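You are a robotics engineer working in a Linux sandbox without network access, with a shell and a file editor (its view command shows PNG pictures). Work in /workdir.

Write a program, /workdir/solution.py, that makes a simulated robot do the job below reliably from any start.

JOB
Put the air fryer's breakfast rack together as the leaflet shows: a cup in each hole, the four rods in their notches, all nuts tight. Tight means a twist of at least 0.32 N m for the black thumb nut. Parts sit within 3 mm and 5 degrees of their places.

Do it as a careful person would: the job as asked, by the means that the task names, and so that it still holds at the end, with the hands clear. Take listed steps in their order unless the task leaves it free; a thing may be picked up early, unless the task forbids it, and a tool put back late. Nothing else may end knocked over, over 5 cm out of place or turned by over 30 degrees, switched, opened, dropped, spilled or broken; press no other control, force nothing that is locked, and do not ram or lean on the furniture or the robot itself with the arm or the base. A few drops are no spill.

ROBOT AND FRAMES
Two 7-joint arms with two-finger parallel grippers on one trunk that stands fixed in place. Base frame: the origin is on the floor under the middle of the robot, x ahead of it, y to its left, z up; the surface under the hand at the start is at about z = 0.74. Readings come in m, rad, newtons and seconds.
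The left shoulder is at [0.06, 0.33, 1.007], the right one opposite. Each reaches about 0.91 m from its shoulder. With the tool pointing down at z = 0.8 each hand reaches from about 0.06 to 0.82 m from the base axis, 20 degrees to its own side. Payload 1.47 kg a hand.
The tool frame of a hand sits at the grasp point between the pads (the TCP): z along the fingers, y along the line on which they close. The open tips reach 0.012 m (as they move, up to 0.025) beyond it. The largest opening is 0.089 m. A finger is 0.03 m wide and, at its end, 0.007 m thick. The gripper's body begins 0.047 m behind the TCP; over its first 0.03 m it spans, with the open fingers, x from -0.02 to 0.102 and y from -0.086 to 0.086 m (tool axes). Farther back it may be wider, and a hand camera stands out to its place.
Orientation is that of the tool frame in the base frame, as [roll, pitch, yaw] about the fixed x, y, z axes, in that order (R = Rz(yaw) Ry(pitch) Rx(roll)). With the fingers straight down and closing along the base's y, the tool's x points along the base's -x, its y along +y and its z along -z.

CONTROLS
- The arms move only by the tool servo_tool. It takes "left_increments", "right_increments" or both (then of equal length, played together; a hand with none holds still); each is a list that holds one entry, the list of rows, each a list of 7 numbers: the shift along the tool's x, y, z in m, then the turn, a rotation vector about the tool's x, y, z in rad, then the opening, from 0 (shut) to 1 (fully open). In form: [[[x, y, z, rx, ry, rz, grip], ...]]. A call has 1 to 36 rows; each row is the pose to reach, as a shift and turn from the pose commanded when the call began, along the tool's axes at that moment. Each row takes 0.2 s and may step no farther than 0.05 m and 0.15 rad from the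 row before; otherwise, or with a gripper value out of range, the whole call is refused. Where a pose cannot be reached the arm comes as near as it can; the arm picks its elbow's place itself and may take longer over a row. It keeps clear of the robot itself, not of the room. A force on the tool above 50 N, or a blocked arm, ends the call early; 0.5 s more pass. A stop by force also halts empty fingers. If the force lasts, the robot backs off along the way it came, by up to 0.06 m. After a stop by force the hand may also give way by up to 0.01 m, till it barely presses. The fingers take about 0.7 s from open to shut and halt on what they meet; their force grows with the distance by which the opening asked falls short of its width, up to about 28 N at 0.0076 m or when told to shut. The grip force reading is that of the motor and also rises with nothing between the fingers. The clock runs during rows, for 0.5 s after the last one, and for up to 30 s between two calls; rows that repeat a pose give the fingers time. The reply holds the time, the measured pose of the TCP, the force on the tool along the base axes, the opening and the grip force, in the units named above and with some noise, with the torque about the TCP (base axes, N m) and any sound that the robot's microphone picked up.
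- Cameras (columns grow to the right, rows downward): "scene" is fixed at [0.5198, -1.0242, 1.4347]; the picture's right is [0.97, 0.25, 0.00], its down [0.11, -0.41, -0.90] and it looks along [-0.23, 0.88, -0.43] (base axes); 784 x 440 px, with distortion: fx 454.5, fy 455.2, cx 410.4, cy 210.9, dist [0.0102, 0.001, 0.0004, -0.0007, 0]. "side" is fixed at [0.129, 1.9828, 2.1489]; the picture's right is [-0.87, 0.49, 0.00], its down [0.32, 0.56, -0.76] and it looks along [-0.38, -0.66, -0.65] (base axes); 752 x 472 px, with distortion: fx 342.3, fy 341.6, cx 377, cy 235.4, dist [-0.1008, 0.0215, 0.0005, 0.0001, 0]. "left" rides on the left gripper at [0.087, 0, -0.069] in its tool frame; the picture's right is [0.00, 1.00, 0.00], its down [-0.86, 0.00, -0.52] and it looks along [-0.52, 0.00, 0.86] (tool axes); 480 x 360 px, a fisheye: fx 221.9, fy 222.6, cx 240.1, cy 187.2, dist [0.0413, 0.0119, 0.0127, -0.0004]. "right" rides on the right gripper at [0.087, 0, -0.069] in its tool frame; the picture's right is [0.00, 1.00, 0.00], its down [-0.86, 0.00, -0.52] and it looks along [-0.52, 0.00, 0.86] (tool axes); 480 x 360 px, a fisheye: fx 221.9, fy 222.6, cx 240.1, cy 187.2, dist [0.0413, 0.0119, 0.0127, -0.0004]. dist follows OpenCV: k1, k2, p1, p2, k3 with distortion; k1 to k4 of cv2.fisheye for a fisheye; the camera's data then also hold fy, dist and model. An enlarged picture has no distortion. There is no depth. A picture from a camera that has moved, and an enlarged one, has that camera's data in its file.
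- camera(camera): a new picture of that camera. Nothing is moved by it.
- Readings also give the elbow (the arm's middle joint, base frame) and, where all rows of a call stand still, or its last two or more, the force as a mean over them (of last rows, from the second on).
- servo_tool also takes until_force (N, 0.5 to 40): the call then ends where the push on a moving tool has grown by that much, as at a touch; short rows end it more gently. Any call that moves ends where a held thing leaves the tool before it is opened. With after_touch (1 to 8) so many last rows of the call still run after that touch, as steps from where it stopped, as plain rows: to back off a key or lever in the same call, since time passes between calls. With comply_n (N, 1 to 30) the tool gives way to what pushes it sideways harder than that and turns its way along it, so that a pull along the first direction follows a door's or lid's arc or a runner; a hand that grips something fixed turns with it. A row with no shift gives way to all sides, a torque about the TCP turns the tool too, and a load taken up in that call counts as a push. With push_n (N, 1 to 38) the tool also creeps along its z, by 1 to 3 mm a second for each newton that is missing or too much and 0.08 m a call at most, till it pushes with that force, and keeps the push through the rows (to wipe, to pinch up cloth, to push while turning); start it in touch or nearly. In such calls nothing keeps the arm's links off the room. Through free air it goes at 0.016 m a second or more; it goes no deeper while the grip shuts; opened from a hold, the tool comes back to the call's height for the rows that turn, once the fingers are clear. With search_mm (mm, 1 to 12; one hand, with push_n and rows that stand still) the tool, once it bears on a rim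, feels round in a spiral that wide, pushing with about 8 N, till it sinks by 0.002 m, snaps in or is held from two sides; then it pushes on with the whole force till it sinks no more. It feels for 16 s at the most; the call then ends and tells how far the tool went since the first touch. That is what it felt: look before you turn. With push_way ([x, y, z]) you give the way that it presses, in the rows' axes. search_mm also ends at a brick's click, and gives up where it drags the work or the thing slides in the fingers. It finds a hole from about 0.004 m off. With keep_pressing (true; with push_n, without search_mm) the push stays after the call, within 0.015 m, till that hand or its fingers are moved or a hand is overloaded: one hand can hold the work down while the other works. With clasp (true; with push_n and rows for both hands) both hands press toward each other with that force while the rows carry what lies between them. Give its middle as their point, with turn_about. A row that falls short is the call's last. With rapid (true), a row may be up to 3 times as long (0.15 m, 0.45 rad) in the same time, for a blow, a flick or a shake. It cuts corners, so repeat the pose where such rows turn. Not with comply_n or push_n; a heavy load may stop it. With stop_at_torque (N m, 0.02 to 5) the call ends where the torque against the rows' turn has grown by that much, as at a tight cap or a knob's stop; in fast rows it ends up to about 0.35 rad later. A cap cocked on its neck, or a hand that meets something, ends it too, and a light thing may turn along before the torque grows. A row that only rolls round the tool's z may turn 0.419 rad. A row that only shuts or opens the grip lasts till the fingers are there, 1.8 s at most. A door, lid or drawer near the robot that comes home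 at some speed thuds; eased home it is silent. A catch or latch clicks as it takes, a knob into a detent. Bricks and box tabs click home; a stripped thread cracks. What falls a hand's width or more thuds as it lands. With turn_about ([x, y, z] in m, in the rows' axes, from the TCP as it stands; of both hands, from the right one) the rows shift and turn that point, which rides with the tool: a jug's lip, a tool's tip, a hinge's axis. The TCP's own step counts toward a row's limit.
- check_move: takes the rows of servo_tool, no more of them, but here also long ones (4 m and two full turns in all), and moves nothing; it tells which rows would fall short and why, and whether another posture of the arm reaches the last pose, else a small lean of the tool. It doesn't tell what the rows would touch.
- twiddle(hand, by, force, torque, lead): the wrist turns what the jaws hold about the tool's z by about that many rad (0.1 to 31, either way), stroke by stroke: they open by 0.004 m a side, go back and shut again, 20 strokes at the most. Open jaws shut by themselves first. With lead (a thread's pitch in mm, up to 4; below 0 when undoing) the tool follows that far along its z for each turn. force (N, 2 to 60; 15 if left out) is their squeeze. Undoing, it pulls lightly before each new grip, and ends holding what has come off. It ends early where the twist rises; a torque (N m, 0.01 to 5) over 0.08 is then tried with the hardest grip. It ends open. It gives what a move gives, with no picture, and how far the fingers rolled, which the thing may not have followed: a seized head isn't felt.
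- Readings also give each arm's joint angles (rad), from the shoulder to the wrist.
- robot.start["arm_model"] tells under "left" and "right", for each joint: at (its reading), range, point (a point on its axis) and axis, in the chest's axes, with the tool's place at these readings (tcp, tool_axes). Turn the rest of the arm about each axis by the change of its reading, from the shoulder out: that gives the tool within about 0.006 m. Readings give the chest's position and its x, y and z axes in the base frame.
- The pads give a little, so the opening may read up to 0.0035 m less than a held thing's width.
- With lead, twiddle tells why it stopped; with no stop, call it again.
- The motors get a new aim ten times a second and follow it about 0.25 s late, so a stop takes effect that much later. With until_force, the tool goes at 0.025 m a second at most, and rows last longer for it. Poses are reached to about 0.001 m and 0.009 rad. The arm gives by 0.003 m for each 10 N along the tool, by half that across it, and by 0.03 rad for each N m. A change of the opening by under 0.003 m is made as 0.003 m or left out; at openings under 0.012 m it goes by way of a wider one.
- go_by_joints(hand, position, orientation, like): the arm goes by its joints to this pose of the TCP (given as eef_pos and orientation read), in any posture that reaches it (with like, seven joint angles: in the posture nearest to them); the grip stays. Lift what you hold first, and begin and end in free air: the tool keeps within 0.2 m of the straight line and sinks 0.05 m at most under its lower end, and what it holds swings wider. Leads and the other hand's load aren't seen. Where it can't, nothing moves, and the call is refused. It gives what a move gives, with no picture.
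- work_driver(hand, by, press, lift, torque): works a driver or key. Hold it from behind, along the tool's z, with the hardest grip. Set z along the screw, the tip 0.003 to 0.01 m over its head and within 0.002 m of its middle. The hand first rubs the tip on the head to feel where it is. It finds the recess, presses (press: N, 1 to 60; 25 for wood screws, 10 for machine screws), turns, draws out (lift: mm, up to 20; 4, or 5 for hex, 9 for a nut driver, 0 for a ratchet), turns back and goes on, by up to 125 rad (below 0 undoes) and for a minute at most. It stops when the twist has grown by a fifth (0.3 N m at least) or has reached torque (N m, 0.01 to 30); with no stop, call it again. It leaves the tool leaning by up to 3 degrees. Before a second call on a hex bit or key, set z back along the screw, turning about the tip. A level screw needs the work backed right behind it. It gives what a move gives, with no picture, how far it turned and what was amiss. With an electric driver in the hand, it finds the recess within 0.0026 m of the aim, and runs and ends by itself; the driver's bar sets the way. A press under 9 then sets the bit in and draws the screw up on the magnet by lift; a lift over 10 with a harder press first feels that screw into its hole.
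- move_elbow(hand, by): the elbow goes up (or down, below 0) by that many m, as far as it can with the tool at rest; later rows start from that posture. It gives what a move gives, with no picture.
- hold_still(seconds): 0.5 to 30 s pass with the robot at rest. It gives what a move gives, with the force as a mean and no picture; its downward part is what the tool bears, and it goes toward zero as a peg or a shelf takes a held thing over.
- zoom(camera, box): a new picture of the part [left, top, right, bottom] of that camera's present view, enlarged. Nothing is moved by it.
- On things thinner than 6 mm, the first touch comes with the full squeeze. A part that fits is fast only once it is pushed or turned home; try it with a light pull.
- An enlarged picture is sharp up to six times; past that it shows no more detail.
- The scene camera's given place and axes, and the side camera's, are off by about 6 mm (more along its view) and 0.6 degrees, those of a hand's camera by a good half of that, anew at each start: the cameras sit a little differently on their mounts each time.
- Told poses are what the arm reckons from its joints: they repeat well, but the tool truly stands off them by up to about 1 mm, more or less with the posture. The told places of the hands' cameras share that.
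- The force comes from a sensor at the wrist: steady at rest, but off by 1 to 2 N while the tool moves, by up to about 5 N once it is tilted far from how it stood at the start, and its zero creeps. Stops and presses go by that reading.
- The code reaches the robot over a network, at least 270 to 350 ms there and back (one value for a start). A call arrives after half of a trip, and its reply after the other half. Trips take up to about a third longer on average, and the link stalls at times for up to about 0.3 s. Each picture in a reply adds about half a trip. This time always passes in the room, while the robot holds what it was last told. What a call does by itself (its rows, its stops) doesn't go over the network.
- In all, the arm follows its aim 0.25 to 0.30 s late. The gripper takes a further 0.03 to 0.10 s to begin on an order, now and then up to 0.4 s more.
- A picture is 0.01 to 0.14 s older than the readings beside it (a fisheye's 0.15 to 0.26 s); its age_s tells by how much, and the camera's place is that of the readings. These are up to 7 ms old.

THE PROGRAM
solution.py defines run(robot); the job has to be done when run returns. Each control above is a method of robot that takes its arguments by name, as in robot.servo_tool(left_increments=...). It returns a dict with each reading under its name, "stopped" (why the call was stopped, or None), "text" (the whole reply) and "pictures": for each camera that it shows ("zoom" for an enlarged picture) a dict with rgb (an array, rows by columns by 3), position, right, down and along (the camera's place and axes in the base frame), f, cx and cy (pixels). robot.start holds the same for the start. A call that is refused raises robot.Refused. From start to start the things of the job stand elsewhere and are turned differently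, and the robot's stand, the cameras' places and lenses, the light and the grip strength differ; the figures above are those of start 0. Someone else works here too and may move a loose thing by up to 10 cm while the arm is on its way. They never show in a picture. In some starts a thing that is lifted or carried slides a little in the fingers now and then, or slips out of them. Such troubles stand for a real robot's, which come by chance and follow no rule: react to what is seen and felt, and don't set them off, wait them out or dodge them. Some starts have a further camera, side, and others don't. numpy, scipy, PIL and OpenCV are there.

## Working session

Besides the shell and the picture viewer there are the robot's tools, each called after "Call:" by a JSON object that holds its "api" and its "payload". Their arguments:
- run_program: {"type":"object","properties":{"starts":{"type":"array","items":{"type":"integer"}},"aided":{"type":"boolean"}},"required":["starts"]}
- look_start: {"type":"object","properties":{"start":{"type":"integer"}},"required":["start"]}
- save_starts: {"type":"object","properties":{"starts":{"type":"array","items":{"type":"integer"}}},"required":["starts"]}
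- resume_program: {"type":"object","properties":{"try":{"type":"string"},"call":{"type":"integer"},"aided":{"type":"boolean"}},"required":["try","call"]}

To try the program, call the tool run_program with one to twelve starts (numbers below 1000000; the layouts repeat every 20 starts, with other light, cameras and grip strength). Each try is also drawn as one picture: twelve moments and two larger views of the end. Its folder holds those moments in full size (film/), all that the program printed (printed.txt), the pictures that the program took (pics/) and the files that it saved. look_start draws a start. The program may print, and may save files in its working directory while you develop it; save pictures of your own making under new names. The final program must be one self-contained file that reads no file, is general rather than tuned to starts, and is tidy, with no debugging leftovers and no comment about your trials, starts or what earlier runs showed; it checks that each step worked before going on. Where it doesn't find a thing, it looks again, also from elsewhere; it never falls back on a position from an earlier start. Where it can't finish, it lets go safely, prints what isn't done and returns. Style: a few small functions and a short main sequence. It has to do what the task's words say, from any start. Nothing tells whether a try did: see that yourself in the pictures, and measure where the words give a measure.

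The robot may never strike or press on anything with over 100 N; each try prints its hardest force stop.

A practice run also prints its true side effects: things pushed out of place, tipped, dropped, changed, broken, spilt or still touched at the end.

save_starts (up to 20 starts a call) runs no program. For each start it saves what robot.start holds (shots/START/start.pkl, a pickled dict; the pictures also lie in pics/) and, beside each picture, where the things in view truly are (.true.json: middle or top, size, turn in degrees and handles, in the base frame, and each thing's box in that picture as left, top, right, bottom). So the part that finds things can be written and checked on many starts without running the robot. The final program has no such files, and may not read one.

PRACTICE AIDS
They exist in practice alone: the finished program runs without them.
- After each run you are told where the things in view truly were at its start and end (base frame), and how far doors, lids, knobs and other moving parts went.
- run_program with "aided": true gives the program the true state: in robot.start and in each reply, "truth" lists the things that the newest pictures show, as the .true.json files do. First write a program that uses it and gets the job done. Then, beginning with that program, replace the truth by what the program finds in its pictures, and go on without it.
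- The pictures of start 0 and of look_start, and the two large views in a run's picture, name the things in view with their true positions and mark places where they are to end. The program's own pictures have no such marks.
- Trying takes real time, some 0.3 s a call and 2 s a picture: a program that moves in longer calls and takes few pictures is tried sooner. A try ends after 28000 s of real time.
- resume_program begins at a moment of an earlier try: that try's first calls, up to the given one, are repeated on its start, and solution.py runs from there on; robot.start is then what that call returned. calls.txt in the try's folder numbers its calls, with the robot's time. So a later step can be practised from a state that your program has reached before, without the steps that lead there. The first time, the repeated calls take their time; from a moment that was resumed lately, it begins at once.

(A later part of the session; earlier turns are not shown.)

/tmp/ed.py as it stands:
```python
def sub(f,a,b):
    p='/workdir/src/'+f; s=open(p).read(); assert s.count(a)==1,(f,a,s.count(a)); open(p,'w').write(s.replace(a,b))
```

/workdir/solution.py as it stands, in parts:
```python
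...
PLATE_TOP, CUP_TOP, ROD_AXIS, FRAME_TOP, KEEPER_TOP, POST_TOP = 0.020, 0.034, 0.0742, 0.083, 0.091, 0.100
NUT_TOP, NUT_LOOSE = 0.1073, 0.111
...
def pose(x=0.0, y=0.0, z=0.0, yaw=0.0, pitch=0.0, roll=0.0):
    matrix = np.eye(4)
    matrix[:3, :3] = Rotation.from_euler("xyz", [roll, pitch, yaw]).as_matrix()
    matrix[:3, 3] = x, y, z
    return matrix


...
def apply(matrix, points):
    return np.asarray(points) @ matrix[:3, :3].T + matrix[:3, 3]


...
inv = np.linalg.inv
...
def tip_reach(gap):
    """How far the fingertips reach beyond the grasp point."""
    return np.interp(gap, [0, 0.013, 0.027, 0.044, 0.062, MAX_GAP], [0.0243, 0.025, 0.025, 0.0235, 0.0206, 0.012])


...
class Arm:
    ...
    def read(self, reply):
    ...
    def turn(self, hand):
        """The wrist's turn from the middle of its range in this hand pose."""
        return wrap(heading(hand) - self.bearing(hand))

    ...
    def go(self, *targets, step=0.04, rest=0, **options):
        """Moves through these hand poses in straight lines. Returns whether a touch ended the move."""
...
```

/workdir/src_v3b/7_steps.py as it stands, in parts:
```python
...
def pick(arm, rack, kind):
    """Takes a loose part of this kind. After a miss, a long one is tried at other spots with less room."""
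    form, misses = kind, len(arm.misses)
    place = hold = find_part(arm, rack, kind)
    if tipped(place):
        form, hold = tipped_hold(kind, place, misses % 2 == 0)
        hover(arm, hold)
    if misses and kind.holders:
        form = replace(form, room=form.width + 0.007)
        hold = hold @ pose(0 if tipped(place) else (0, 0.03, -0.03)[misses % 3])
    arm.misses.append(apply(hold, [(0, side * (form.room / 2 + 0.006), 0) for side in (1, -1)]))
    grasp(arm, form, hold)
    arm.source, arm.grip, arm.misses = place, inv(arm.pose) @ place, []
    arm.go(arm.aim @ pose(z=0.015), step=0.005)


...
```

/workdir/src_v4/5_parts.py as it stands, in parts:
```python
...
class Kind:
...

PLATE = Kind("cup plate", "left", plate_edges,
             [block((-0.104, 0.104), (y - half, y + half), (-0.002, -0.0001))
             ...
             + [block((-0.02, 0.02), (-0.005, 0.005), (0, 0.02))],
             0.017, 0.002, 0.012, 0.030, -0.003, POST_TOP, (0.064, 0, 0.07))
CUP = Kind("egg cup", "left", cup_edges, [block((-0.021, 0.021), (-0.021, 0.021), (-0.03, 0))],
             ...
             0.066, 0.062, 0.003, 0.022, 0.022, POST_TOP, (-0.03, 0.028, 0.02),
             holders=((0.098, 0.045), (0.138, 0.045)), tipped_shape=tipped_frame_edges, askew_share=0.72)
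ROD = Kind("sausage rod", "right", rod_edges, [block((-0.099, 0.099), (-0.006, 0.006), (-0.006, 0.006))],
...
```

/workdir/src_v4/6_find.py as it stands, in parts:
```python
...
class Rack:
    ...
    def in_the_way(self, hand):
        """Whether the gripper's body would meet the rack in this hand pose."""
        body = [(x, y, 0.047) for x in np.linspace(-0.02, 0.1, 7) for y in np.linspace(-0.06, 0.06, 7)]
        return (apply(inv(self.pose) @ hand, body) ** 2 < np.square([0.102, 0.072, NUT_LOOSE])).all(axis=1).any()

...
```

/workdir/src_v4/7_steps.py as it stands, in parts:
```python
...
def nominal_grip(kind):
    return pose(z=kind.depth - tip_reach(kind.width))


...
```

```bash
cd /workdir; cat > /tmp/e2.py <<'E'
exec(open('/tmp/ed.py').read())
sub('5_parts.py','0.017, 0.002, 0.012, 0.030, -0.003, POST_TOP, (0.064, 0, 0.07))','0.017, 0.002, 0.012, 0.030, -0.003, POST_TOP, (0.064, 0, 0.07), drop=0.012)')
sub('5_parts.py','tipped_shape=tipped_frame_edges, askew_share=0.72)','tipped_shape=tipped_frame_edges, drop=0.012, askew_share=0.72)')
E
python3 /tmp/e2.py; python3 dev/final.py; cp solution.py dev/final_058.py; python3 -m pyflakes solution.py 2>&1 | head; awk 'length>120' solution.py; grep -n -i -E "note\(|snap|checkpoint|# dev|pickle|open\(|trial|start [0-9]" solution.py; wc -l solution.py; sed -n '/^def facing/,/^def extent/p;/^def nominal_grip/,$p' solution.py | head -330
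```

```text
unused in scan {'mean'}
unused top set()
unused attrs set()
long lines [] total 1286
python3.13: No module named pyflakes
1286 solution.py
def facing(arm, rack, kind, place, others=()):
    """The part's pose, turned within its symmetry to suit the wrist and to keep the hand off other things."""
    if tipped(place):
        return place
    things = [other[:3, 3] for other in others if kind.round and apart(other, place) > 0.01]
    rim = [apply(arm.tray, tray_edges(None)[:, :3])] if kind is NUT else []
    spots = np.vstack([np.empty((0, 3)), *things, *(arm.misses if kind.round else []), *rim])
    radii = np.where(np.arange(len(spots)) < len(things), kind.width / 2, 0)

    def cost(option):
        from_finger = abs(abs(apply(inv(option), spots)[:, :2]) - (0, kind.room / 2 + 0.006))
        room = np.linalg.norm(np.maximum(from_finger - (0.015, 0.007), 0), axis=1) - radii
        barred = rack.in_the_way(option @ inv(nominal_grip(kind))) + (abs(arm.turn(option)) > 2.6)
        return barred + abs(arm.turn(option)) * 0.002 + np.maximum(0.008 - room, 0).sum()

    if not kind.round:
        return min([place, place @ pose(yaw=np.pi)], key=cost)
    return min((pose(*place[:3, 3], arm.bearing(place) + turn) for turn in np.arange(-1.6, 1.7, 0.2)), key=cost)


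def candidates(arm, rack, kind):
    """Places at which to look for a loose part: where one has fallen, the tray's holders, then all round."""
    lost, arm.lost = arm.lost, None
    if lost is not None:
        places = search(arm, rack, kind, lost[:2, 3])
        for place in sorted(places, key=lambda place: apart(place, lost))[:3]:
            yield facing(arm, rack, kind, place, places)
    taken = sum(other is kind for other, _ in rack.parts)
    for x, y in kind.holders[taken:] + kind.holders[:taken]:
        yield facing(arm, rack, kind, arm.tray @ pose(x, y, kind.level, np.pi / 2))
    for middle in arm.tray[:2, 3] - (0, 0.1 * (kind is NUT)) + AROUND:
        places = search(arm, rack, kind, middle)
        for place in places:
            yield facing(arm, rack, kind, place, places)


def extent(kind, place):
def nominal_grip(kind):
    return pose(z=kind.depth - tip_reach(kind.width))


def grasp(arm, kind, place):
    """Brings the open fingers down on both sides of a part and shuts them on it."""
    hand = place @ inv(nominal_grip(kind))
    over = hand @ pose(z=kind.depth + 0.008 + 0.02 * (kind is PLATE))
    arm.opening = kind.room
    if arm.go(hand @ pose(z=0.06), over @ pose(z=0.005), until_force=10, step=0.01):
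        raise Trouble(f"the hand met something on the way to the {kind.name}")
    arm.arrive(over, 0.001)
    if arm.go(hand, until_force=5, step=0.005) and arm.pose[2, 3] > hand[2, 3] + 0.003:
        raise Trouble(f"the fingers met something on the way to the {kind.name}")
    arm.jaws(kind.width - kind.pinch)
    if not max(kind.width - kind.pinch + 0.004, 0.0005) < arm.gap < kind.width + 0.003:
        raise Trouble(f"the fingers missed the {kind.name}")


def tipped_hold(kind, place, may_lean):
    """How and where a tipped part is gripped: a round one across its axis, a long one near its end."""
    if kind.round:
        lean = 0.35 if may_lean and place[2, 2] < 0.4 else 0  # lets the hand turn it farther upright
        middle = pose(*apply(place, (0, 0, -0.35 * kind.below)), np.arctan2(place[1, 2], place[0, 2]), lean)
        return kind, middle @ pose(z=0.003 - 0.004 * min(place[2, 2], 0))
    _, face, bottom = kind.blocks[-1][0]
    lying = replace(kind, width=-bottom, room=0.016 - bottom, depth=0.0035 - face)
    return lying, place @ pose(0.036, face, bottom / 2, roll=np.pi / 2)


def pick(arm, rack, kind):
    """Takes a loose part of this kind. After a miss, a long one is tried at other spots with less room."""
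    form, misses = kind, len(arm.misses)
    place = hold = find_part(arm, rack, kind)
    if tipped(place):
        form, hold = tipped_hold(kind, place, misses % 2 == 0)
        hover(arm, hold)
    if misses and kind.holders:
        form = replace(form, room=form.width + 0.007)
        hold = hold @ pose(0 if tipped(place) else (0, 0.03, -0.03)[misses % 3])
    if rack.in_the_way(hold @ inv(nominal_grip(form))):
        raise Trouble(f"the {kind.name} lies too close to the rack")
    arm.misses.append(apply(hold, [(0, side * (form.room / 2 + 0.006), 0) for side in (1, -1)]))
    grasp(arm, form, hold)
    arm.source, arm.grip, arm.misses, arm.tries = place, inv(arm.pose) @ place, [], 0
    arm.go(arm.aim @ pose(z=0.015), step=0.005)


def let_go(arm, kind):
    arm.grip = None
    arm.jaws(max(kind.width, arm.gap) + 0.005)
    arm.go(arm.aim @ pose(z=0.04), step=0.015)


def put_back(arm, kind):
    """Sets the held part down where it was taken from."""
    hand = arm.source @ inv(arm.grip)
    travel(arm, hand @ pose(z=0.04))
    arm.arrive(hand @ pose(z=0.025))
    arm.go(arm.aim @ pose(z=-0.028), until_force=5, step=0.004)
    let_go(arm, kind)


def stand_up(arm, kind):
    """Tilts the hand till the held round part is near upright, and sets that down on a bare spot of the tray."""
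    spot = arm.tray @ pose(0.07 * arm.sign)
    level = pose(*spot[:3, 3], arm.bearing(spot) + (kind is NUT) * np.pi / 2)
    tilted = level @ pose(pitch=-min(np.arccos(arm.grip[2, 2]), 0.9))
    travel(arm, pose(z=0.14) @ level)
    arm.go(pose(z=0.08) @ tilted, step=0.012, rest=1)
    if np.linalg.norm(arm.pose - pose(z=0.08) @ tilted) > 0.05:
        raise Trouble("the hand can't tilt there")
    arm.go(pose(z=0.025) @ tilted, until_force=4, step=0.004)
    let_go(arm, kind)
    arm.lost = spot


def hand_over(arm, taker, kind):
    """Turns the held long part upright in the air, where the other hand takes it from above."""
    place = pose(0.44, -0.06, 0.98)
    travel(arm, place @ pose(roll=-np.pi / 2) @ inv(arm.grip))
    arm.go(place @ inv(arm.grip), step=0.01, rest=2)
    place = examine(taker, kind, arm.pose @ arm.grip @ pose(yaw=np.pi), [(arm.pose, gripper_blocks(arm.gap))])
    if place is None:
        park(taker)
        put_back(arm, kind)
        raise Trouble(f"the {kind.name} wasn't in the fingers as it should be")
    grasp(taker, kind, place @ pose(0.01))
    taker.source, taker.grip = taker.tray @ pose(-0.07, 0, kind.below + 0.004, np.pi / 2), inv(taker.pose) @ place
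    let_go(arm, kind)
    arm.go(arm.aim @ pose(z=0.08))
    park(arm)


def measure_grip(arm, kind):
    """Measures how the held part sits in the hand. One that sits badly is put back for a new grip."""
    arm.tries += 1
    views = views_of(arm, kind, arm.pose @ arm.grip, 0.006)
    shape = squashed(kind.shape, (arm.gap + 0.001) / 0.044) if kind is CUP else kind.shape
    slack = (0.005, 0.001, 0.004, 0.015, 0.08, kind.spin if kind.round else 0.015)
    place, share = track(views, shape, arm.pose @ arm.grip, slack)
    if share < 0.5 or arm.tries > 3:
        put_back(arm, kind)
        raise Trouble(f"the {kind.name} wasn't in the fingers as it should be")
    arm.grip = inv(arm.pose) @ place
    if kind.round:
        arm.grip = arm.grip @ pose(yaw=-heading(arm.grip))


def measure_rack(arm, rack, held, posts):
    """Measures the rack's place past the held part."""
    screens = rack.screens() + held
    views = [arm.zoom(rack.corners(), 0.012, screens)] + [arm.zoom(rack.post(*post), 0.008, screens) for post in posts]
    place, share = track(views, base_edges, rack.pose, (0.003, 0.003, 0.0006, 0, 0, 0.02))
    if share < 0.5:
        raise RackLost("the rack isn't where it was")
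    rack.pose = on_table(place)


def approach(arm, rack, kind, seat):
    """A seat, turned within the part's symmetry so that the wrist and the fingers have room."""
    if kind is NUT:
        return seat @ pose(yaw=-arm.turn(rack.pose @ seat))
    if kind is CUP and seat[0, 3]:
        turn = arm.turn(rack.pose @ seat)
        return seat @ pose(yaw=np.clip(turn, -2.9, 2.9) - turn)
    return inv(rack.pose) @ easiest(arm, [rack.pose @ seat, rack.pose @ seat @ pose(yaw=np.pi)])


def take_aim(arm, rack, kind, seat):
    """The seat's pose in the base frame, measured past the held part."""
    held = [(arm.pose @ arm.grip, kind.blocks)]
    measure_rack(arm, rack, held, [post for post in POSTS if np.hypot(*(post - seat[:2, 3])) < 0.065 or kind is PLATE])
    if kind is not CUP:
        return rack.pose @ seat
    plate = rack.pose @ rack.parts[0][1]
    view = arm.zoom(extent(PLATE, plate), 0.005, rack.screens()[1:] + held)
    seen, _ = fit([view], plate_edges, plate, (0.0015, 0.0015, 0.0005, 0, 0, 0.015))
    return seen @ inv(plate) @ rack.pose @ seat


def insert(arm, rack, kind, seat):
    """Sets the held part on its seat, a pose in the rack's frame."""
    rise = kind.entry + kind.below - seat[2, 3]
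    clear = TABLE + POST_TOP + 0.028 + kind.below - arm.grip[2, 3]
    travel(arm, rack.pose @ seat @ pose(z=rise) @ pose(*kind.peek) @ inv(arm.grip), clear)
    measure_grip(arm, kind)
    home = take_aim(arm, rack, kind, seat) @ inv(arm.grip)
    over = pose(z=rise + 0.003) @ home
    arm.go(raised(over, arm.aim[2, 3]), step=0.02)
    arm.arrive(over)
    rack.unchecked = True
    press_home(arm, kind, home[2, 3])
    rack.pose = pose(*(arm.pose - home)[:2, 3]) @ rack.pose


def press_home(arm, kind, height):
    """Lowers the hand to this height. A part that catches on the posts is pushed, then felt round.

    A nut that jams leaves the arm pulling on it, which would pluck it off as the fingers open.
    """
    unloaded, pull = arm.force[2], 0
    for force in (5, 10, 10) if kind.entry == POST_TOP else (5,):
        arm.go(pose(z=height - 0.003 - 0.0005 * pull - arm.aim[2, 3]) @ arm.aim, until_force=force, step=0.004)
        if force > 5 and arm.pose[2, 3] > height + kind.drop:
            arm.feel_in()
        if kind is NUT and arm.pose[2, 3] < height - 0.0022:
            raise Trouble("the nut sank beside its post")
        pull = max(unloaded - arm.force[2], 0) * (kind is NUT)
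        if arm.pose[2, 3] < height + kind.drop and pull < 1.5:
            return
    raise Trouble(f"the {kind.name} didn't go home")


def seated(arm, rack, kind, seat):
    """Whether a part of this kind is seen on this seat, from one side or another."""
    place = rack.pose @ seat
    arm.go(raised(arm.aim, place[2, 3] + 0.06))
    arm.opening = MAX_GAP
    for aside in (0, 0.03):
        travel(arm, place @ pose(-0.02, aside, 0.1), place[2, 3] + 0.1)
        views = views_of(arm, kind, place, 0.008, rack.screens())
        seen, share = track(views, kind.shape, place, (0.004, 0.004, 0.001, 0.005, 0.005, kind.spin))
        if share > 0.65 and apart(seen, place) < 0.012 and abs(seen[2, 3] - place[2, 3]) < 0.004:
            return True
    return False


def take(rack, kind):
    """Gets a part of this kind upright into a hand, unless one holds it already. Returns that arm."""
    for _ in range(4):
        arm = max(rack.arms, key=lambda arm: (arm.grip is not None, arm.side == kind.side))
        park(rack.other(arm))
        if arm.grip is None and not rack.unchecked:
            pick(arm, rack, kind)
        if arm.grip is None or not tipped(arm.source):
            return arm
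        if kind.round:
            stand_up(arm, kind)
        else:
            hand_over(arm, rack.other(arm), kind)
    raise Trouble(f"the {kind.name} doesn't stay upright")


def add_part(rack, kind, seat):
    """Brings a part onto its seat, going on from where an earlier attempt ended."""
    arm = take(rack, kind)
    if arm.grip is not None:
        insert(arm, rack, kind, approach(arm, rack, kind, seat))
        let_go(arm, kind)
    done = seated(arm, rack, kind, approach(arm, rack, kind, seat))
    rack.unchecked = False
    if not done:
        raise Trouble(f"the {kind.name} isn't on its seat")
    rack.parts.append((kind, seat))


def draw_near(arm, rack):
    """Slides the rack, by the plate's handle, to the near end of the lane between the trays."""
    plate = inspect(arm, PLATE, easiest(arm, [rack.pose @ pose(0, 0, PLATE_TOP, yaw) for yaw in (0, np.pi)]))
    if plate is None:
        raise RackLost("the rack isn't where it was")
    grasp(arm, PLATE, plate)
    left, right = (other.tray for other in rack.arms)
    lane, near = (left[:3, 3] + right[:3, 3]) / 2, apply(right, (-0.06, TRAY[1] + 0.115, 0))
    along = heading(plate) + wrap(heading(right) - heading(plate), np.pi)
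    hold = inv(on_table(plate)) @ arm.aim
    way = pose(*lane, heading(plate)), pose(*lane, along), pose(*near, along)
    arm.go(*(place @ hold for place in way), step=0.006, until_force=15)
    rack.pose = on_table(arm.pose @ inv(hold))
    let_go(arm, PLATE)


# ---------------------------------------------------------------- nuts

def stand_by(arm, rack):
    travel(arm, pose(rack.pose[0, 3], rack.pose[1, 3] + 0.3 * arm.sign, TRAVEL))


def take_nut(arm, rack, post, height, turn=None):
    """Grips the nut on a post: with this turn of the wrist, or else with the camera away from the rack."""
    place = rack.pose @ pose(*post, height, np.arctan2(post[1], post[0]) + 0.7)
    if turn is None:
        turn = np.clip(wrap(arm.turn(place) - 0.8), -2.0, 2.0) + 0.8
    place = place @ pose(yaw=turn - arm.turn(place))
    arm.opening = NUT.room
    travel(arm, place @ pose(-0.04, 0, 0.075), place[2, 3] + 0.075)
    seen, share = track(views_of(arm, NUT, place, 0.014), nut_edges, place, (0.008, 0.008, 0.001, 0, 0, NUT.spin))
    if share < 0.7:
        raise RackLost("a nut is not to be seen on its post")
    rack.pose = pose(*(seen - place)[:2, 3]) @ rack.pose
    grasp(arm, NUT, pose(*seen[:3, 3], heading(place)))


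def run_down(arm, rack, post):
    """Screws a nut down its thread till it bears on the keeper."""
    take_nut(arm, rack, post, NUT_LOOSE, 0)
    start, turned = arm.aim, 0
    for _ in range(4):
        reply = arm.read(arm.robot.twiddle(hand=arm.side, by=14, lead=1, torque=0.15))
        arm.aim, arm.opening = arm.pose.copy(), arm.gap
        turned += reply["fingers rolled"]
        if "torque asked" in (reply["stopped"] or ""):
            return let_go(arm, NUT)
        arm.go(start @ pose(z=-0.001 * min(turned, 25) / (2 * np.pi)), rest=1)
    raise Trouble("a nut doesn't run down its thread")


def tighten(arm):
    """Turns the gripped nut in small steps, stroke by stroke, till it bears a lasting twist."""
    start, best = arm.aim, 0.0
    for stroke in range(8):
        arm.jaws(NUT.room)
        arm.go(start, rest=2)
        zero, twists = arm.torque[2], []
        arm.jaws(0)
        while len(twists) < 36 and best < 0.4:
            arm.go(arm.aim @ pose(yaw=-0.045), rest=1)
            twists.append(arm.torque[2] - zero)
            best = max(best, sum(twists[-6:]) / 6)
        if best >= (0.4 if stroke < 2 else 0.34):
            arm.go(arm.aim @ pose(yaw=0.012))
            return
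    raise Trouble(f"a nut takes no more than {best:.2f} N m")


def tighten_pair(rack, posts):
    """Screws two opposite nuts down and tightens them; each hand then holds the rack for the other."""
    posts = sorted(posts, key=lambda post: -apply(rack.pose, (*post, 0))[1])
    for arm, post in zip(rack.arms, posts):
        stand_by(rack.other(arm), rack)
        run_down(arm, rack, post)
    stand_by(rack.arms[1], rack)
```

```bash
cd /workdir; cat > /tmp/e3.py <<'E'
exec(open('/tmp/ed.py').read())
sub('7_steps.py','arm.source, arm.grip, arm.misses, arm.tries = place, inv(arm.pose) @ place, [], 0','arm.source, arm.grip, arm.misses = place, inv(arm.pose) @ place, []')
sub('7_steps.py','''    arm.opening = kind.room
    if arm.go(hand @''','''    arm.opening, arm.tries = kind.room, 0
    if arm.go(hand @''')
sub('6_find.py','''        return (apply(inv(self.pose) @ hand, body) ** 2 < np.square([0.102, 0.072, NUT_LOOSE])).all(axis=1).any()''','''        top = max((seat[2, 3] for _, seat in self.parts), default=0) + 0.01
        return (abs(apply(inv(self.pose) @ hand, body)) < (0.102, 0.072, top)).all(axis=1).any()''')
sub('6_find.py','barred = rack.in_the_way(option @ inv(nominal_grip(kind))) + (abs(arm.turn(option)) > 2.6)','barred = rack.in_the_way(option @ inv(nominal_grip(kind))) or abs(arm.turn(option)) > 2.6')
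sub('7_steps.py','''def nominal_grip(kind):
    return pose(z=kind.depth - tip_reach(kind.width))


''','')
sub('5_parts.py','''PLATE = Kind(''','''def nominal_grip(kind):
    """A part's pose in the hand when it is gripped as planned."""
    return pose(z=kind.depth - tip_reach(kind.width))


PLATE = Kind(''')
E
python3 /tmp/e3.py; python3 dev/final.py; cp solution.py dev/final_058.py; rm -rf src_v4; cp -r src src_v4
```

```text
unused in scan {'mean'}
unused top set()
unused attrs set()
long lines [] total 1288
```

Call:
{"api": "run_program", "payload": {"starts": [76,77,78,80,81,82,83,84,85,86,87,99]}}

```text
start 76: the program ran to its end; ended at 1783 s after 838 calls; force stops 0; side effects: none; picture: runs/058_start76/film.png
truly, at the start (base frame, m): rack base middle [0.498, 0.097, 0.79], turned 21.0 degrees; cup plate middle [0.603, 0.366, 0.766], turned -88.0 degrees; egg cup middle [0.476, 0.439, 0.759], turned -88.0 degrees; egg cup middle [0.478, 0.363, 0.759], turned -88.0 degrees; egg cup middle [0.48, 0.287, 0.759], turned -88.0 degrees; egg cup middle [0.402, 0.437, 0.759], turned -88.0 degrees; egg cup middle [0.404, 0.361, 0.759], turned -88.0 degrees; egg cup middle [0.406, 0.285, 0.759], turned -88.0 degrees; side frame middle [0.663, -0.16, 0.775], turned -90.0 degrees; keeper bar middle [0.581, -0.16, 0.756], turned -90.0 degrees; side frame middle [0.623, -0.16, 0.775], turned -90.0 degrees; keeper bar middle [0.543, -0.16, 0.756], turned -90.0 degrees; sausage rod middle [0.503, -0.205, 0.758], turned 0.0 degrees; sausage rod middle [0.465, -0.205, 0.758], turned 0.0 degrees; sausage rod middle [0.427, -0.205, 0.758], turned 0.0 degrees; sausage rod middle [0.389, -0.205, 0.758], turned 0.0 degrees
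truly, at the end (base frame, m): rack base middle [0.463, 0.039, 0.79], turned -1.0 degrees; cup plate middle [0.462, 0.038, 0.769], turned 179.0 degrees; egg cup middle [0.462, 0.07, 0.759], turned 164.0 degrees; egg cup middle [0.461, 0.005, 0.759], turned 175.0 degrees; egg cup middle [0.516, 0.07, 0.759], turned 98.0 degrees; egg cup middle [0.515, 0.005, 0.759], turned 72.0 degrees; egg cup middle [0.409, 0.071, 0.759], turned -95.0 degrees; egg cup middle [0.409, 0.007, 0.759], turned -81.0 degrees; side frame middle [0.371, 0.04, 0.792], turned -91.0 degrees; keeper bar middle [0.372, 0.041, 0.827], turned -91.0 degrees; side frame middle [0.555, 0.037, 0.792], turned -91.0 degrees; keeper bar middle [0.555, 0.038, 0.827], turned -91.0 degrees; sausage rod middle [0.462, -0.002, 0.814], turned -91.0 degrees; sausage rod middle [0.463, 0.025, 0.814], turned -91.0 degrees; sausage rod middle [0.463, 0.053, 0.814], turned -91.0 degrees; sausage rod middle [0.463, 0.08, 0.814], turned -91.0 degrees

start 77: the program ran to its end; ended at 1708 s after 827 calls; force stops 0; side effects: none; picture: runs/058_start77/film.png
truly, at the start (base frame, m): rack base middle [0.596, -0.022, 0.79], turned 8.0 degrees; cup plate middle [0.6, 0.265, 0.766], turned -90.0 degrees; egg cup middle [0.482, 0.374, 0.759], turned 30.0 degrees; egg cup middle [0.475, 0.265, 0.759], turned -90.0 degrees; egg cup middle [0.475, 0.189, 0.759], turned -90.0 degrees; egg cup middle [0.401, 0.341, 0.759], turned -90.0 degrees; egg cup middle [0.401, 0.265, 0.759], turned -90.0 degrees; egg cup middle [0.401, 0.189, 0.759], turned -90.0 degrees; side frame middle [0.663, -0.26, 0.775], turned -90.0 degrees; keeper bar middle [0.581, -0.26, 0.756], turned -90.0 degrees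; side frame middle [0.623, -0.26, 0.775], turned -90.0 degrees; keeper bar middle [0.543, -0.26, 0.756], turned -90.0 degrees; sausage rod middle [0.503, -0.305, 0.758], turned 0.0 degrees; sausage rod middle [0.465, -0.305, 0.758], turned 0.0 degrees; sausage rod middle [0.427, -0.305, 0.758], turned 0.0 degrees; sausage rod middle [0.389, -0.305, 0.758], turned 0.0 degrees
truly, at the end (base frame, m): rack base middle [0.465, -0.059, 0.79], turned -1.0 degrees; cup plate middle [0.464, -0.06, 0.769], turned -1.0 degrees; egg cup middle [0.516, -0.093, 0.759], turned -157.0 degrees; egg cup middle [0.463, -0.093, 0.759], turned -166.0 degrees; egg cup middle [0.465, -0.028, 0.759], turned -162.0 degrees; egg cup middle [0.411, -0.026, 0.759], turned -94.0 degrees; egg cup middle [0.41, -0.091, 0.759], turned -79.0 degrees; egg cup middle [0.518, -0.029, 0.759], turned 109.0 degrees; side frame middle [0.373, -0.058, 0.792], turned -91.0 degrees; keeper bar middle [0.373, -0.057, 0.827], turned -91.0 degrees; side frame middle [0.557, -0.061, 0.792], turned -91.0 degrees; keeper bar middle [0.557, -0.06, 0.827], turned -91.0 degrees; sausage rod middle [0.464, -0.101, 0.814], turned -91.0 degrees; sausage rod middle [0.465, -0.074, 0.814], turned -91.0 degrees; sausage rod middle [0.466, -0.047, 0.814], turned -91.0 degrees; sausage rod middle [0.465, -0.019, 0.814], turned -91.0 degrees

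start 78: the program ran to its end; ended at 1742 s after 856 calls; force stops 0; side effects: none; picture: runs/058_start78/film.png
truly, at the start (base frame, m): rack base middle [0.484, 0.05, 0.79], turned 15.0 degrees; cup plate middle [0.5, 0.365, 0.766], turned -90.0 degrees; egg cup middle [0.375, 0.441, 0.759], turned -90.0 degrees; egg cup middle [0.375, 0.365, 0.759], turned -90.0 degrees; egg cup middle [0.375, 0.289, 0.759], turned -90.0 degrees; egg cup middle [0.301, 0.441, 0.759], turned -90.0 degrees; egg cup middle [0.301, 0.365, 0.759], turned -90.0 degrees; egg cup middle [0.301, 0.289, 0.759], turned -90.0 degrees; side frame middle [0.563, -0.16, 0.775], turned -90.0 degrees; keeper bar middle [0.481, -0.16, 0.756], turned -90.0 degrees; side frame middle [0.523, -0.16, 0.775], turned -90.0 degrees; keeper bar middle [0.443, -0.16, 0.756], turned -90.0 degrees; sausage rod middle [0.402, -0.205, 0.758], turned 0.0 degrees; sausage rod middle [0.364, -0.205, 0.758], turned 0.0 degrees; sausage rod middle [0.326, -0.205, 0.758], turned 0.0 degrees; sausage rod middle [0.288, -0.205, 0.758], turned 0.0 degrees
truly, at the end (base frame, m): rack base middle [0.365, 0.042, 0.79], turned -1.0 degrees; cup plate middle [0.365, 0.041, 0.769], turned 179.0 degrees; egg cup middle [0.365, 0.074, 0.759], turned 161.0 degrees; egg cup middle [0.364, 0.008, 0.759], turned 171.0 degrees; egg cup middle [0.312, 0.074, 0.759], turned -82.0 degrees; egg cup middle [0.418, 0.072, 0.759], turned 66.0 degrees; egg cup middle [0.417, 0.008, 0.759], turned 80.0 degrees; egg cup middle [0.311, 0.01, 0.759], turned -83.0 degrees; side frame middle [0.273, 0.043, 0.792], turned -91.0 degrees; keeper bar middle [0.274, 0.044, 0.827], turned -91.0 degrees; side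 frame middle [0.457, 0.04, 0.792], turned -91.0 degrees; keeper bar middle [0.457, 0.041, 0.827], turned -91.0 degrees; sausage rod middle [0.364, 0.001, 0.814], turned -91.0 degrees; sausage rod middle [0.365, 0.029, 0.814], turned -91.0 degrees; sausage rod middle [0.365, 0.055, 0.814], turned -91.0 degrees; sausage rod middle [0.365, 0.083, 0.814], turned -91.0 degrees
Attempt 1: the fingers missed the egg cup

start 80: the program ran to its end; ended at 1720 s after 814 calls; force stops 0; side effects: none; picture: runs/058_start80/film.png
truly, at the start (base frame, m): rack base middle [0.475, 0.138, 0.79], turned 177.0 degrees; cup plate middle [0.55, 0.415, 0.766], turned -90.0 degrees; egg cup middle [0.433, 0.519, 0.759], turned -143.0 degrees; egg cup middle [0.425, 0.415, 0.759], turned -90.0 degrees; egg cup middle [0.425, 0.339, 0.759], turned -90.0 degrees; egg cup middle [0.351, 0.491, 0.759], turned -90.0 degrees; egg cup middle [0.351, 0.415, 0.759], turned -90.0 degrees; egg cup middle [0.351, 0.339, 0.759], turned -90.0 degrees; side frame middle [0.613, -0.11, 0.775], turned -90.0 degrees; keeper bar middle [0.531, -0.11, 0.756], turned -90.0 degrees; side frame middle [0.573, -0.11, 0.775], turned -90.0 degrees; keeper bar middle [0.493, -0.11, 0.756], turned -90.0 degrees; sausage rod middle [0.453, -0.155, 0.758], turned 0.0 degrees; sausage rod middle [0.415, -0.155, 0.758], turned 0.0 degrees; sausage rod middle [0.377, -0.155, 0.758], turned 0.0 degrees; sausage rod middle [0.339, -0.155, 0.758], turned 0.0 degrees
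truly, at the end (base frame, m): rack base middle [0.409, 0.093, 0.79], turned 179.0 degrees; cup plate middle [0.409, 0.092, 0.769], turned 179.0 degrees; egg cup middle [0.409, 0.123, 0.759], turned 98.0 degrees; egg cup middle [0.408, 0.06, 0.759], turned 164.0 degrees; egg cup middle [0.357, 0.125, 0.759], turned -92.0 degrees; egg cup middle [0.462, 0.123, 0.759], turned 61.0 degrees; egg cup middle [0.462, 0.059, 0.759], turned 72.0 degrees; egg cup middle [0.356, 0.061, 0.759], turned -93.0 degrees; side frame middle [0.318, 0.094, 0.792], turned -91.0 degrees; keeper bar middle [0.318, 0.095, 0.827], turned -91.0 degrees; side frame middle [0.502, 0.091, 0.792], turned -91.0 degrees; keeper bar middle [0.501, 0.092, 0.827], turned -91.0 degrees; sausage rod middle [0.409, 0.052, 0.814], turned -91.0 degrees; sausage rod middle [0.409, 0.078, 0.814], turned -91.0 degrees; sausage rod middle [0.41, 0.106, 0.814], turned -91.0 degrees; sausage rod middle [0.41, 0.134, 0.814], turned -91.0 degrees

start 81: the program ran to its end; ended at 1847 s after 917 calls; force stops 0; side effects: none; picture: runs/058_start81/film.png
truly, at the start (base frame, m): rack base middle [0.551, 0.073, 0.79], turned 106.0 degrees; cup plate middle [0.615, 0.369, 0.766], turned -90.0 degrees; egg cup middle [0.49, 0.445, 0.759], turned -90.0 degrees; egg cup middle [0.49, 0.369, 0.759], turned -90.0 degrees; egg cup middle [0.49, 0.293, 0.759], turned -90.0 degrees; egg cup middle [0.416, 0.445, 0.759], turned -90.0 degrees; egg cup middle [0.416, 0.369, 0.759], turned -90.0 degrees; egg cup middle [0.416, 0.293, 0.759], turned -90.0 degrees; side frame middle [0.663, -0.16, 0.775], turned -90.0 degrees; keeper bar middle [0.581, -0.16, 0.756], turned -90.0 degrees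; side frame middle [0.623, -0.16, 0.775], turned -90.0 degrees; keeper bar middle [0.543, -0.16, 0.756], turned -90.0 degrees; sausage rod middle [0.503, -0.205, 0.758], turned 0.0 degrees; sausage rod middle [0.465, -0.205, 0.758], turned 0.0 degrees; sausage rod middle [0.427, -0.205, 0.758], turned 0.0 degrees; sausage rod middle [0.389, -0.205, 0.758], turned 0.0 degrees
truly, at the end (base frame, m): rack base middle [0.464, 0.044, 0.79], turned 180.0 degrees; cup plate middle [0.464, 0.043, 0.769], turned 180.0 degrees; egg cup middle [0.464, 0.012, 0.759], turned 164.0 degrees; egg cup middle [0.517, 0.011, 0.759], turned 84.0 degrees; egg cup middle [0.516, 0.076, 0.759], turned 129.0 degrees; egg cup middle [0.464, 0.075, 0.759], turned 162.0 degrees; egg cup middle [0.411, 0.075, 0.759], turned -97.0 degrees; egg cup middle [0.411, 0.011, 0.759], turned -83.0 degrees; side frame middle [0.372, 0.044, 0.792], turned -90.0 degrees; keeper bar middle [0.372, 0.045, 0.827], turned -90.0 degrees; side frame middle [0.557, 0.044, 0.792], turned -90.0 degrees; keeper bar middle [0.556, 0.045, 0.827], turned -91.0 degrees; sausage rod middle [0.465, 0.003, 0.814], turned -90.0 degrees; sausage rod middle [0.464, 0.03, 0.814], turned -90.0 degrees; sausage rod middle [0.465, 0.057, 0.814], turned -90.0 degrees; sausage rod middle [0.464, 0.085, 0.814], turned -90.0 degrees
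Attempt 1: the fingers met something on the way to the egg cup

start 82: the program ran to its end; ended at 1800 s after 854 calls; force stops 0; side effects: none; picture: runs/058_start82/film.png
truly, at the start (base frame, m): rack base middle [0.394, 0.074, 0.79], turned 74.0 degrees; cup plate middle [0.501, 0.36, 0.766], turned -90.0 degrees; egg cup middle [0.376, 0.436, 0.759], turned -90.0 degrees; egg cup middle [0.376, 0.36, 0.759], turned -90.0 degrees; egg cup middle [0.376, 0.284, 0.759], turned -90.0 degrees; egg cup middle [0.302, 0.436, 0.759], turned -90.0 degrees; egg cup middle [0.302, 0.36, 0.759], turned -90.0 degrees; egg cup middle [0.302, 0.284, 0.759], turned -90.0 degrees; side frame middle [0.563, -0.16, 0.775], turned -90.0 degrees; keeper bar middle [0.481, -0.16, 0.756], turned -90.0 degrees; side frame middle [0.523, -0.16, 0.775], turned -90.0 degrees; keeper bar middle [0.443, -0.16, 0.756], turned -90.0 degrees; sausage rod middle [0.403, -0.205, 0.758], turned 0.0 degrees; sausage rod middle [0.365, -0.205, 0.758], turned 0.0 degrees; sausage rod middle [0.327, -0.205, 0.758], turned 0.0 degrees; sausage rod middle [0.289, -0.205, 0.758], turned 0.0 degrees
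truly, at the end (base frame, m): rack base middle [0.359, 0.042, 0.79], turned -1.0 degrees; cup plate middle [0.358, 0.042, 0.769], turned -1.0 degrees; egg cup middle [0.358, 0.01, 0.759], turned 161.0 degrees; egg cup middle [0.358, 0.073, 0.759], turned 161.0 degrees; egg cup middle [0.411, 0.073, 0.759], turned 99.0 degrees; egg cup middle [0.304, 0.011, 0.759], turned -113.0 degrees; egg cup middle [0.305, 0.074, 0.759], turned -100.0 degrees; egg cup middle [0.41, 0.009, 0.759], turned 102.0 degrees; side frame middle [0.451, 0.042, 0.792], turned -91.0 degrees; keeper bar middle [0.451, 0.042, 0.827], turned -91.0 degrees; side frame middle [0.267, 0.044, 0.792], turned -91.0 degrees; keeper bar middle [0.267, 0.044, 0.827], turned -91.0 degrees; sausage rod middle [0.36, 0.083, 0.814], turned -91.0 degrees; sausage rod middle [0.359, 0.057, 0.814], turned -91.0 degrees; sausage rod middle [0.359, 0.03, 0.814], turned -91.0 degrees; sausage rod middle [0.358, 0.003, 0.814], turned -91.0 degrees
Attempt 1: the fingers missed the egg cup

start 83: the program ran to its end; ended at 1791 s after 835 calls; force stops 0; side effects: none; picture: runs/058_start83/film.png
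truly, at the start (base frame, m): rack base middle [0.41, 0.17, 0.79], turned -177.0 degrees; cup plate middle [0.5, 0.465, 0.766], turned -90.0 degrees; egg cup middle [0.37, 0.549, 0.759], turned 61.0 degrees; egg cup middle [0.375, 0.465, 0.759], turned -90.0 degrees; egg cup middle [0.375, 0.389, 0.759], turned -90.0 degrees; egg cup middle [0.301, 0.541, 0.759], turned -90.0 degrees; egg cup middle [0.301, 0.465, 0.759], turned -90.0 degrees; egg cup middle [0.301, 0.389, 0.759], turned -90.0 degrees; side frame middle [0.563, -0.06, 0.775], turned -90.0 degrees; keeper bar middle [0.481, -0.06, 0.756], turned -90.0 degrees; side frame middle [0.523, -0.06, 0.775], turned -90.0 degrees; keeper bar middle [0.443, -0.06, 0.756], turned -90.0 degrees; sausage rod middle [0.402, -0.105, 0.758], turned 0.0 degrees; sausage rod middle [0.364, -0.105, 0.758], turned 0.0 degrees; sausage rod middle [0.326, -0.105, 0.758], turned 0.0 degrees; sausage rod middle [0.288, -0.105, 0.758], turned 0.0 degrees
truly, at the end (base frame, m): rack base middle [0.362, 0.141, 0.79], turned 179.0 degrees; cup plate middle [0.361, 0.14, 0.769], turned 179.0 degrees; egg cup middle [0.362, 0.171, 0.759], turned -59.0 degrees; egg cup middle [0.362, 0.108, 0.759], turned 158.0 degrees; egg cup middle [0.308, 0.173, 0.759], turned -104.0 degrees; egg cup middle [0.413, 0.107, 0.759], turned 46.0 degrees; egg cup middle [0.415, 0.171, 0.759], turned 61.0 degrees; egg cup middle [0.308, 0.11, 0.759], turned -107.0 degrees; side frame middle [0.27, 0.142, 0.792], turned -91.0 degrees; keeper bar middle [0.27, 0.143, 0.827], turned -91.0 degrees; side frame middle [0.454, 0.139, 0.792], turned -91.0 degrees; keeper bar middle [0.454, 0.14, 0.827], turned -91.0 degrees; sausage rod middle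 [0.361, 0.1, 0.814], turned -91.0 degrees; sausage rod middle [0.362, 0.127, 0.814], turned -91.0 degrees; sausage rod middle [0.363, 0.154, 0.814], turned -91.0 degrees; sausage rod middle [0.363, 0.181, 0.814], turned -91.0 degrees

start 84: the program ran to its end; ended at 1870 s after 912 calls; force stops 0; side effects: none; picture: runs/058_start84/film.png
truly, at the start (base frame, m): rack base middle [0.443, 0.088, 0.79], turned -154.0 degrees; cup plate middle [0.5, 0.365, 0.766], turned -90.0 degrees; egg cup middle [0.375, 0.441, 0.759], turned -90.0 degrees; egg cup middle [0.375, 0.365, 0.759], turned -90.0 degrees; egg cup middle [0.375, 0.289, 0.759], turned -90.0 degrees; egg cup middle [0.301, 0.441, 0.759], turned -90.0 degrees; egg cup middle [0.301, 0.365, 0.759], turned -90.0 degrees; egg cup middle [0.301, 0.289, 0.759], turned -90.0 degrees; side frame middle [0.563, -0.16, 0.775], turned -90.0 degrees; keeper bar middle [0.481, -0.16, 0.756], turned -90.0 degrees; side frame middle [0.523, -0.16, 0.775], turned -90.0 degrees; keeper bar middle [0.443, -0.16, 0.756], turned -90.0 degrees; sausage rod middle [0.402, -0.205, 0.758], turned 0.0 degrees; sausage rod middle [0.364, -0.205, 0.758], turned 0.0 degrees; sausage rod middle [0.326, -0.205, 0.758], turned 0.0 degrees; sausage rod middle [0.288, -0.205, 0.758], turned 0.0 degrees
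truly, at the end (base frame, m): rack base middle [0.358, 0.038, 0.79], turned -179.0 degrees; cup plate middle [0.358, 0.037, 0.769], turned -179.0 degrees; egg cup middle [0.356, 0.069, 0.759], turned 163.0 degrees; egg cup middle [0.411, 0.069, 0.759], turned 73.0 degrees; egg cup middle [0.304, 0.068, 0.759], turned -81.0 degrees; egg cup middle [0.357, 0.004, 0.759], turned 158.0 degrees; egg cup middle [0.411, 0.005, 0.759], turned 76.0 degrees; egg cup middle [0.305, 0.004, 0.759], turned -73.0 degrees; side frame middle [0.45, 0.04, 0.792], turned -89.0 degrees; keeper bar middle [0.266, 0.037, 0.827], turned -89.0 degrees; side frame middle [0.265, 0.036, 0.792], turned -89.0 degrees; keeper bar middle [0.45, 0.04, 0.827], turned -89.0 degrees; sausage rod middle [0.358, -0.003, 0.814], turned -89.0 degrees; sausage rod middle [0.358, 0.024, 0.814], turned -89.0 degrees; sausage rod middle [0.358, 0.051, 0.814], turned -89.0 degrees; sausage rod middle [0.358, 0.078, 0.814], turned -89.0 degrees
Attempt 1: the fingers missed the egg cup
Attempt 1: stopped in row 3 (right hand): the held thing left the tool; the commanded pose is now the measured one

start 85: the program ran to its end; ended at 1752 s after 845 calls; force stops 0; side effects: none; picture: runs/058_start85/film.png
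truly, at the start (base frame, m): rack base middle [0.396, 0.132, 0.79], turned -55.0 degrees; cup plate middle [0.5, 0.415, 0.766], turned -90.0 degrees; egg cup middle [0.388, 0.502, 0.759], turned -91.0 degrees; egg cup middle [0.375, 0.415, 0.759], turned -90.0 degrees; egg cup middle [0.375, 0.339, 0.759], turned -90.0 degrees; egg cup middle [0.301, 0.491, 0.759], turned -90.0 degrees; egg cup middle [0.301, 0.415, 0.759], turned -90.0 degrees; egg cup middle [0.301, 0.339, 0.759], turned -90.0 degrees; side frame middle [0.563, -0.11, 0.775], turned -90.0 degrees; keeper bar middle [0.481, -0.11, 0.756], turned -90.0 degrees; side frame middle [0.523, -0.11, 0.775], turned -90.0 degrees; keeper bar middle [0.443, -0.11, 0.756], turned -90.0 degrees; sausage rod middle [0.403, -0.155, 0.758], turned 0.0 degrees; sausage rod middle [0.365, -0.155, 0.758], turned 0.0 degrees; sausage rod middle [0.327, -0.155, 0.758], turned 0.0 degrees; sausage rod middle [0.289, -0.155, 0.758], turned 0.0 degrees
truly, at the end (base frame, m): rack base middle [0.366, 0.088, 0.79], turned -1.0 degrees; cup plate middle [0.365, 0.087, 0.769], turned 179.0 degrees; egg cup middle [0.366, 0.118, 0.759], turned 151.0 degrees; egg cup middle [0.419, 0.118, 0.759], turned 73.0 degrees; egg cup middle [0.364, 0.053, 0.759], turned 177.0 degrees; egg cup middle [0.417, 0.054, 0.759], turned 54.0 degrees; egg cup middle [0.312, 0.12, 0.759], turned -109.0 degrees; egg cup middle [0.312, 0.056, 0.759], turned -93.0 degrees; side frame middle [0.274, 0.09, 0.792], turned -92.0 degrees; keeper bar middle [0.274, 0.09, 0.827], turned -92.0 degrees; side frame middle [0.458, 0.085, 0.792], turned -92.0 degrees; keeper bar middle [0.457, 0.086, 0.827], turned -92.0 degrees; sausage rod middle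 [0.364, 0.047, 0.814], turned -91.0 degrees; sausage rod middle [0.365, 0.073, 0.814], turned -92.0 degrees; sausage rod middle [0.366, 0.1, 0.814], turned -92.0 degrees; sausage rod middle [0.367, 0.128, 0.814], turned -92.0 degrees

start 86: the program ran to its end; ended at 1727 s after 849 calls; force stops 0; side effects: none; picture: runs/058_start86/film.png
truly, at the start (base frame, m): rack base middle [0.546, 0.166, 0.79], turned -101.0 degrees; cup plate middle [0.55, 0.465, 0.766], turned -90.0 degrees; egg cup middle [0.425, 0.541, 0.759], turned -90.0 degrees; egg cup middle [0.425, 0.465, 0.759], turned -90.0 degrees; egg cup middle [0.425, 0.389, 0.759], turned -90.0 degrees; egg cup middle [0.351, 0.541, 0.759], turned -90.0 degrees; egg cup middle [0.351, 0.465, 0.759], turned -90.0 degrees; egg cup middle [0.351, 0.389, 0.759], turned -90.0 degrees; side frame middle [0.613, -0.06, 0.775], turned -90.0 degrees; keeper bar middle [0.531, -0.06, 0.756], turned -90.0 degrees; side frame middle [0.573, -0.06, 0.775], turned -90.0 degrees; keeper bar middle [0.493, -0.06, 0.756], turned -90.0 degrees; sausage rod middle [0.452, -0.105, 0.758], turned 0.0 degrees; sausage rod middle [0.414, -0.105, 0.758], turned 0.0 degrees; sausage rod middle [0.376, -0.105, 0.758], turned 0.0 degrees; sausage rod middle [0.338, -0.105, 0.758], turned 0.0 degrees
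truly, at the end (base frame, m): rack base middle [0.412, 0.141, 0.79], turned 180.0 degrees; cup plate middle [0.411, 0.14, 0.769], turned 0.0 degrees; egg cup middle [0.411, 0.106, 0.759], turned 150.0 degrees; egg cup middle [0.412, 0.172, 0.759], turned 160.0 degrees; egg cup middle [0.464, 0.107, 0.759], turned 79.0 degrees; egg cup middle [0.359, 0.108, 0.759], turned -128.0 degrees; egg cup middle [0.359, 0.172, 0.759], turned -115.0 degrees; egg cup middle [0.465, 0.172, 0.759], turned 76.0 degrees; side frame middle [0.505, 0.141, 0.792], turned -90.0 degrees; keeper bar middle [0.504, 0.141, 0.827], turned -90.0 degrees; side frame middle [0.321, 0.141, 0.792], turned -90.0 degrees; keeper bar middle [0.321, 0.14, 0.827], turned -91.0 degrees; sausage rod middle [0.413, 0.182, 0.814], turned -90.0 degrees; sausage rod middle [0.413, 0.155, 0.814], turned -90.0 degrees; sausage rod middle [0.413, 0.128, 0.814], turned -90.0 degrees; sausage rod middle [0.412, 0.101, 0.814], turned -90.0 degrees
Attempt 1: the fingers missed the egg cup

start 87: the program ran to its end; ended at 1727 s after 855 calls; force stops 0; side effects: none; picture: runs/058_start87/film.png
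truly, at the start (base frame, m): rack base middle [0.507, 0.011, 0.79], turned 18.0 degrees; cup plate middle [0.547, 0.31, 0.766], turned -93.0 degrees; egg cup middle [0.426, 0.392, 0.759], turned -93.0 degrees; egg cup middle [0.422, 0.316, 0.759], turned -93.0 degrees; egg cup middle [0.418, 0.241, 0.759], turned -93.0 degrees; egg cup middle [0.352, 0.396, 0.759], turned -93.0 degrees; egg cup middle [0.348, 0.32, 0.759], turned -93.0 degrees; egg cup middle [0.344, 0.244, 0.759], turned -93.0 degrees; side frame middle [0.613, -0.21, 0.775], turned -90.0 degrees; keeper bar middle [0.531, -0.21, 0.756], turned -90.0 degrees; side frame middle [0.573, -0.21, 0.775], turned -90.0 degrees; keeper bar middle [0.493, -0.21, 0.756], turned -90.0 degrees; sausage rod middle [0.453, -0.255, 0.758], turned 0.0 degrees; sausage rod middle [0.415, -0.255, 0.758], turned 0.0 degrees; sausage rod middle [0.377, -0.255, 0.758], turned 0.0 degrees; sausage rod middle [0.339, -0.255, 0.758], turned 0.0 degrees
truly, at the end (base frame, m): rack base middle [0.413, -0.007, 0.79], turned 0.0 degrees; cup plate middle [0.412, -0.008, 0.769], turned 180.0 degrees; egg cup middle [0.467, 0.023, 0.759], turned 74.0 degrees; egg cup middle [0.412, -0.041, 0.759], turned 171.0 degrees; egg cup middle [0.413, 0.023, 0.759], turned -167.0 degrees; egg cup middle [0.358, -0.04, 0.759], turned -107.0 degrees; egg cup middle [0.464, -0.041, 0.759], turned 84.0 degrees; egg cup middle [0.358, 0.025, 0.759], turned -75.0 degrees; side frame middle [0.322, -0.007, 0.792], turned -90.0 degrees; keeper bar middle [0.321, -0.006, 0.827], turned -90.0 degrees; side frame middle [0.505, -0.008, 0.792], turned -90.0 degrees; keeper bar middle [0.504, -0.007, 0.827], turned -91.0 degrees; sausage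 rod middle [0.412, -0.048, 0.814], turned -90.0 degrees; sausage rod middle [0.412, -0.022, 0.814], turned -90.0 degrees; sausage rod middle [0.413, 0.005, 0.814], turned -91.0 degrees; sausage rod middle [0.413, 0.033, 0.814], turned -91.0 degrees
Attempt 1: the fingers missed the egg cup

start 99: the program ran to its end; ended at 1747 s after 844 calls; force stops 0; side effects: none; picture: runs/058_start99/film.png
truly, at the start (base frame, m): rack base middle [0.505, 0.107, 0.79], turned 21.0 degrees; cup plate middle [0.6, 0.365, 0.766], turned -90.0 degrees; egg cup middle [0.475, 0.441, 0.759], turned -90.0 degrees; egg cup middle [0.475, 0.365, 0.759], turned -90.0 degrees; egg cup middle [0.475, 0.289, 0.759], turned -90.0 degrees; egg cup middle [0.401, 0.441, 0.759], turned -90.0 degrees; egg cup middle [0.401, 0.365, 0.759], turned -90.0 degrees; egg cup middle [0.401, 0.289, 0.759], turned -90.0 degrees; side frame middle [0.665, -0.164, 0.775], turned -93.0 degrees; keeper bar middle [0.583, -0.16, 0.756], turned -93.0 degrees; side frame middle [0.625, -0.162, 0.775], turned -93.0 degrees; keeper bar middle [0.545, -0.158, 0.756], turned -93.0 degrees; sausage rod middle [0.502, -0.2, 0.758], turned -3.0 degrees; sausage rod middle [0.464, -0.198, 0.758], turned -3.0 degrees; sausage rod middle [0.426, -0.196, 0.758], turned -3.0 degrees; sausage rod middle [0.388, -0.194, 0.758], turned -3.0 degrees
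truly, at the end (base frame, m): rack base middle [0.472, 0.045, 0.79], turned -4.0 degrees; cup plate middle [0.471, 0.044, 0.769], turned 176.0 degrees; egg cup middle [0.474, 0.075, 0.759], turned 158.0 degrees; egg cup middle [0.469, 0.011, 0.759], turned 170.0 degrees; egg cup middle [0.522, 0.007, 0.759], turned 95.0 degrees; egg cup middle [0.528, 0.072, 0.759], turned 67.0 degrees; egg cup middle [0.421, 0.08, 0.759], turned -102.0 degrees; egg cup middle [0.416, 0.016, 0.759], turned -87.0 degrees; side frame middle [0.381, 0.052, 0.792], turned -94.0 degrees; keeper bar middle [0.38, 0.051, 0.827], turned -94.0 degrees; side frame middle [0.564, 0.038, 0.792], turned -95.0 degrees; keeper bar middle [0.564, 0.038, 0.827], turned -94.0 degrees; sausage rod middle [0.47, 0.005, 0.814], turned -95.0 degrees; sausage rod middle [0.472, 0.031, 0.814], turned -95.0 degrees; sausage rod middle [0.474, 0.058, 0.814], turned -94.0 degrees; sausage rod middle [0.476, 0.084, 0.814], turned -94.0 degrees
```

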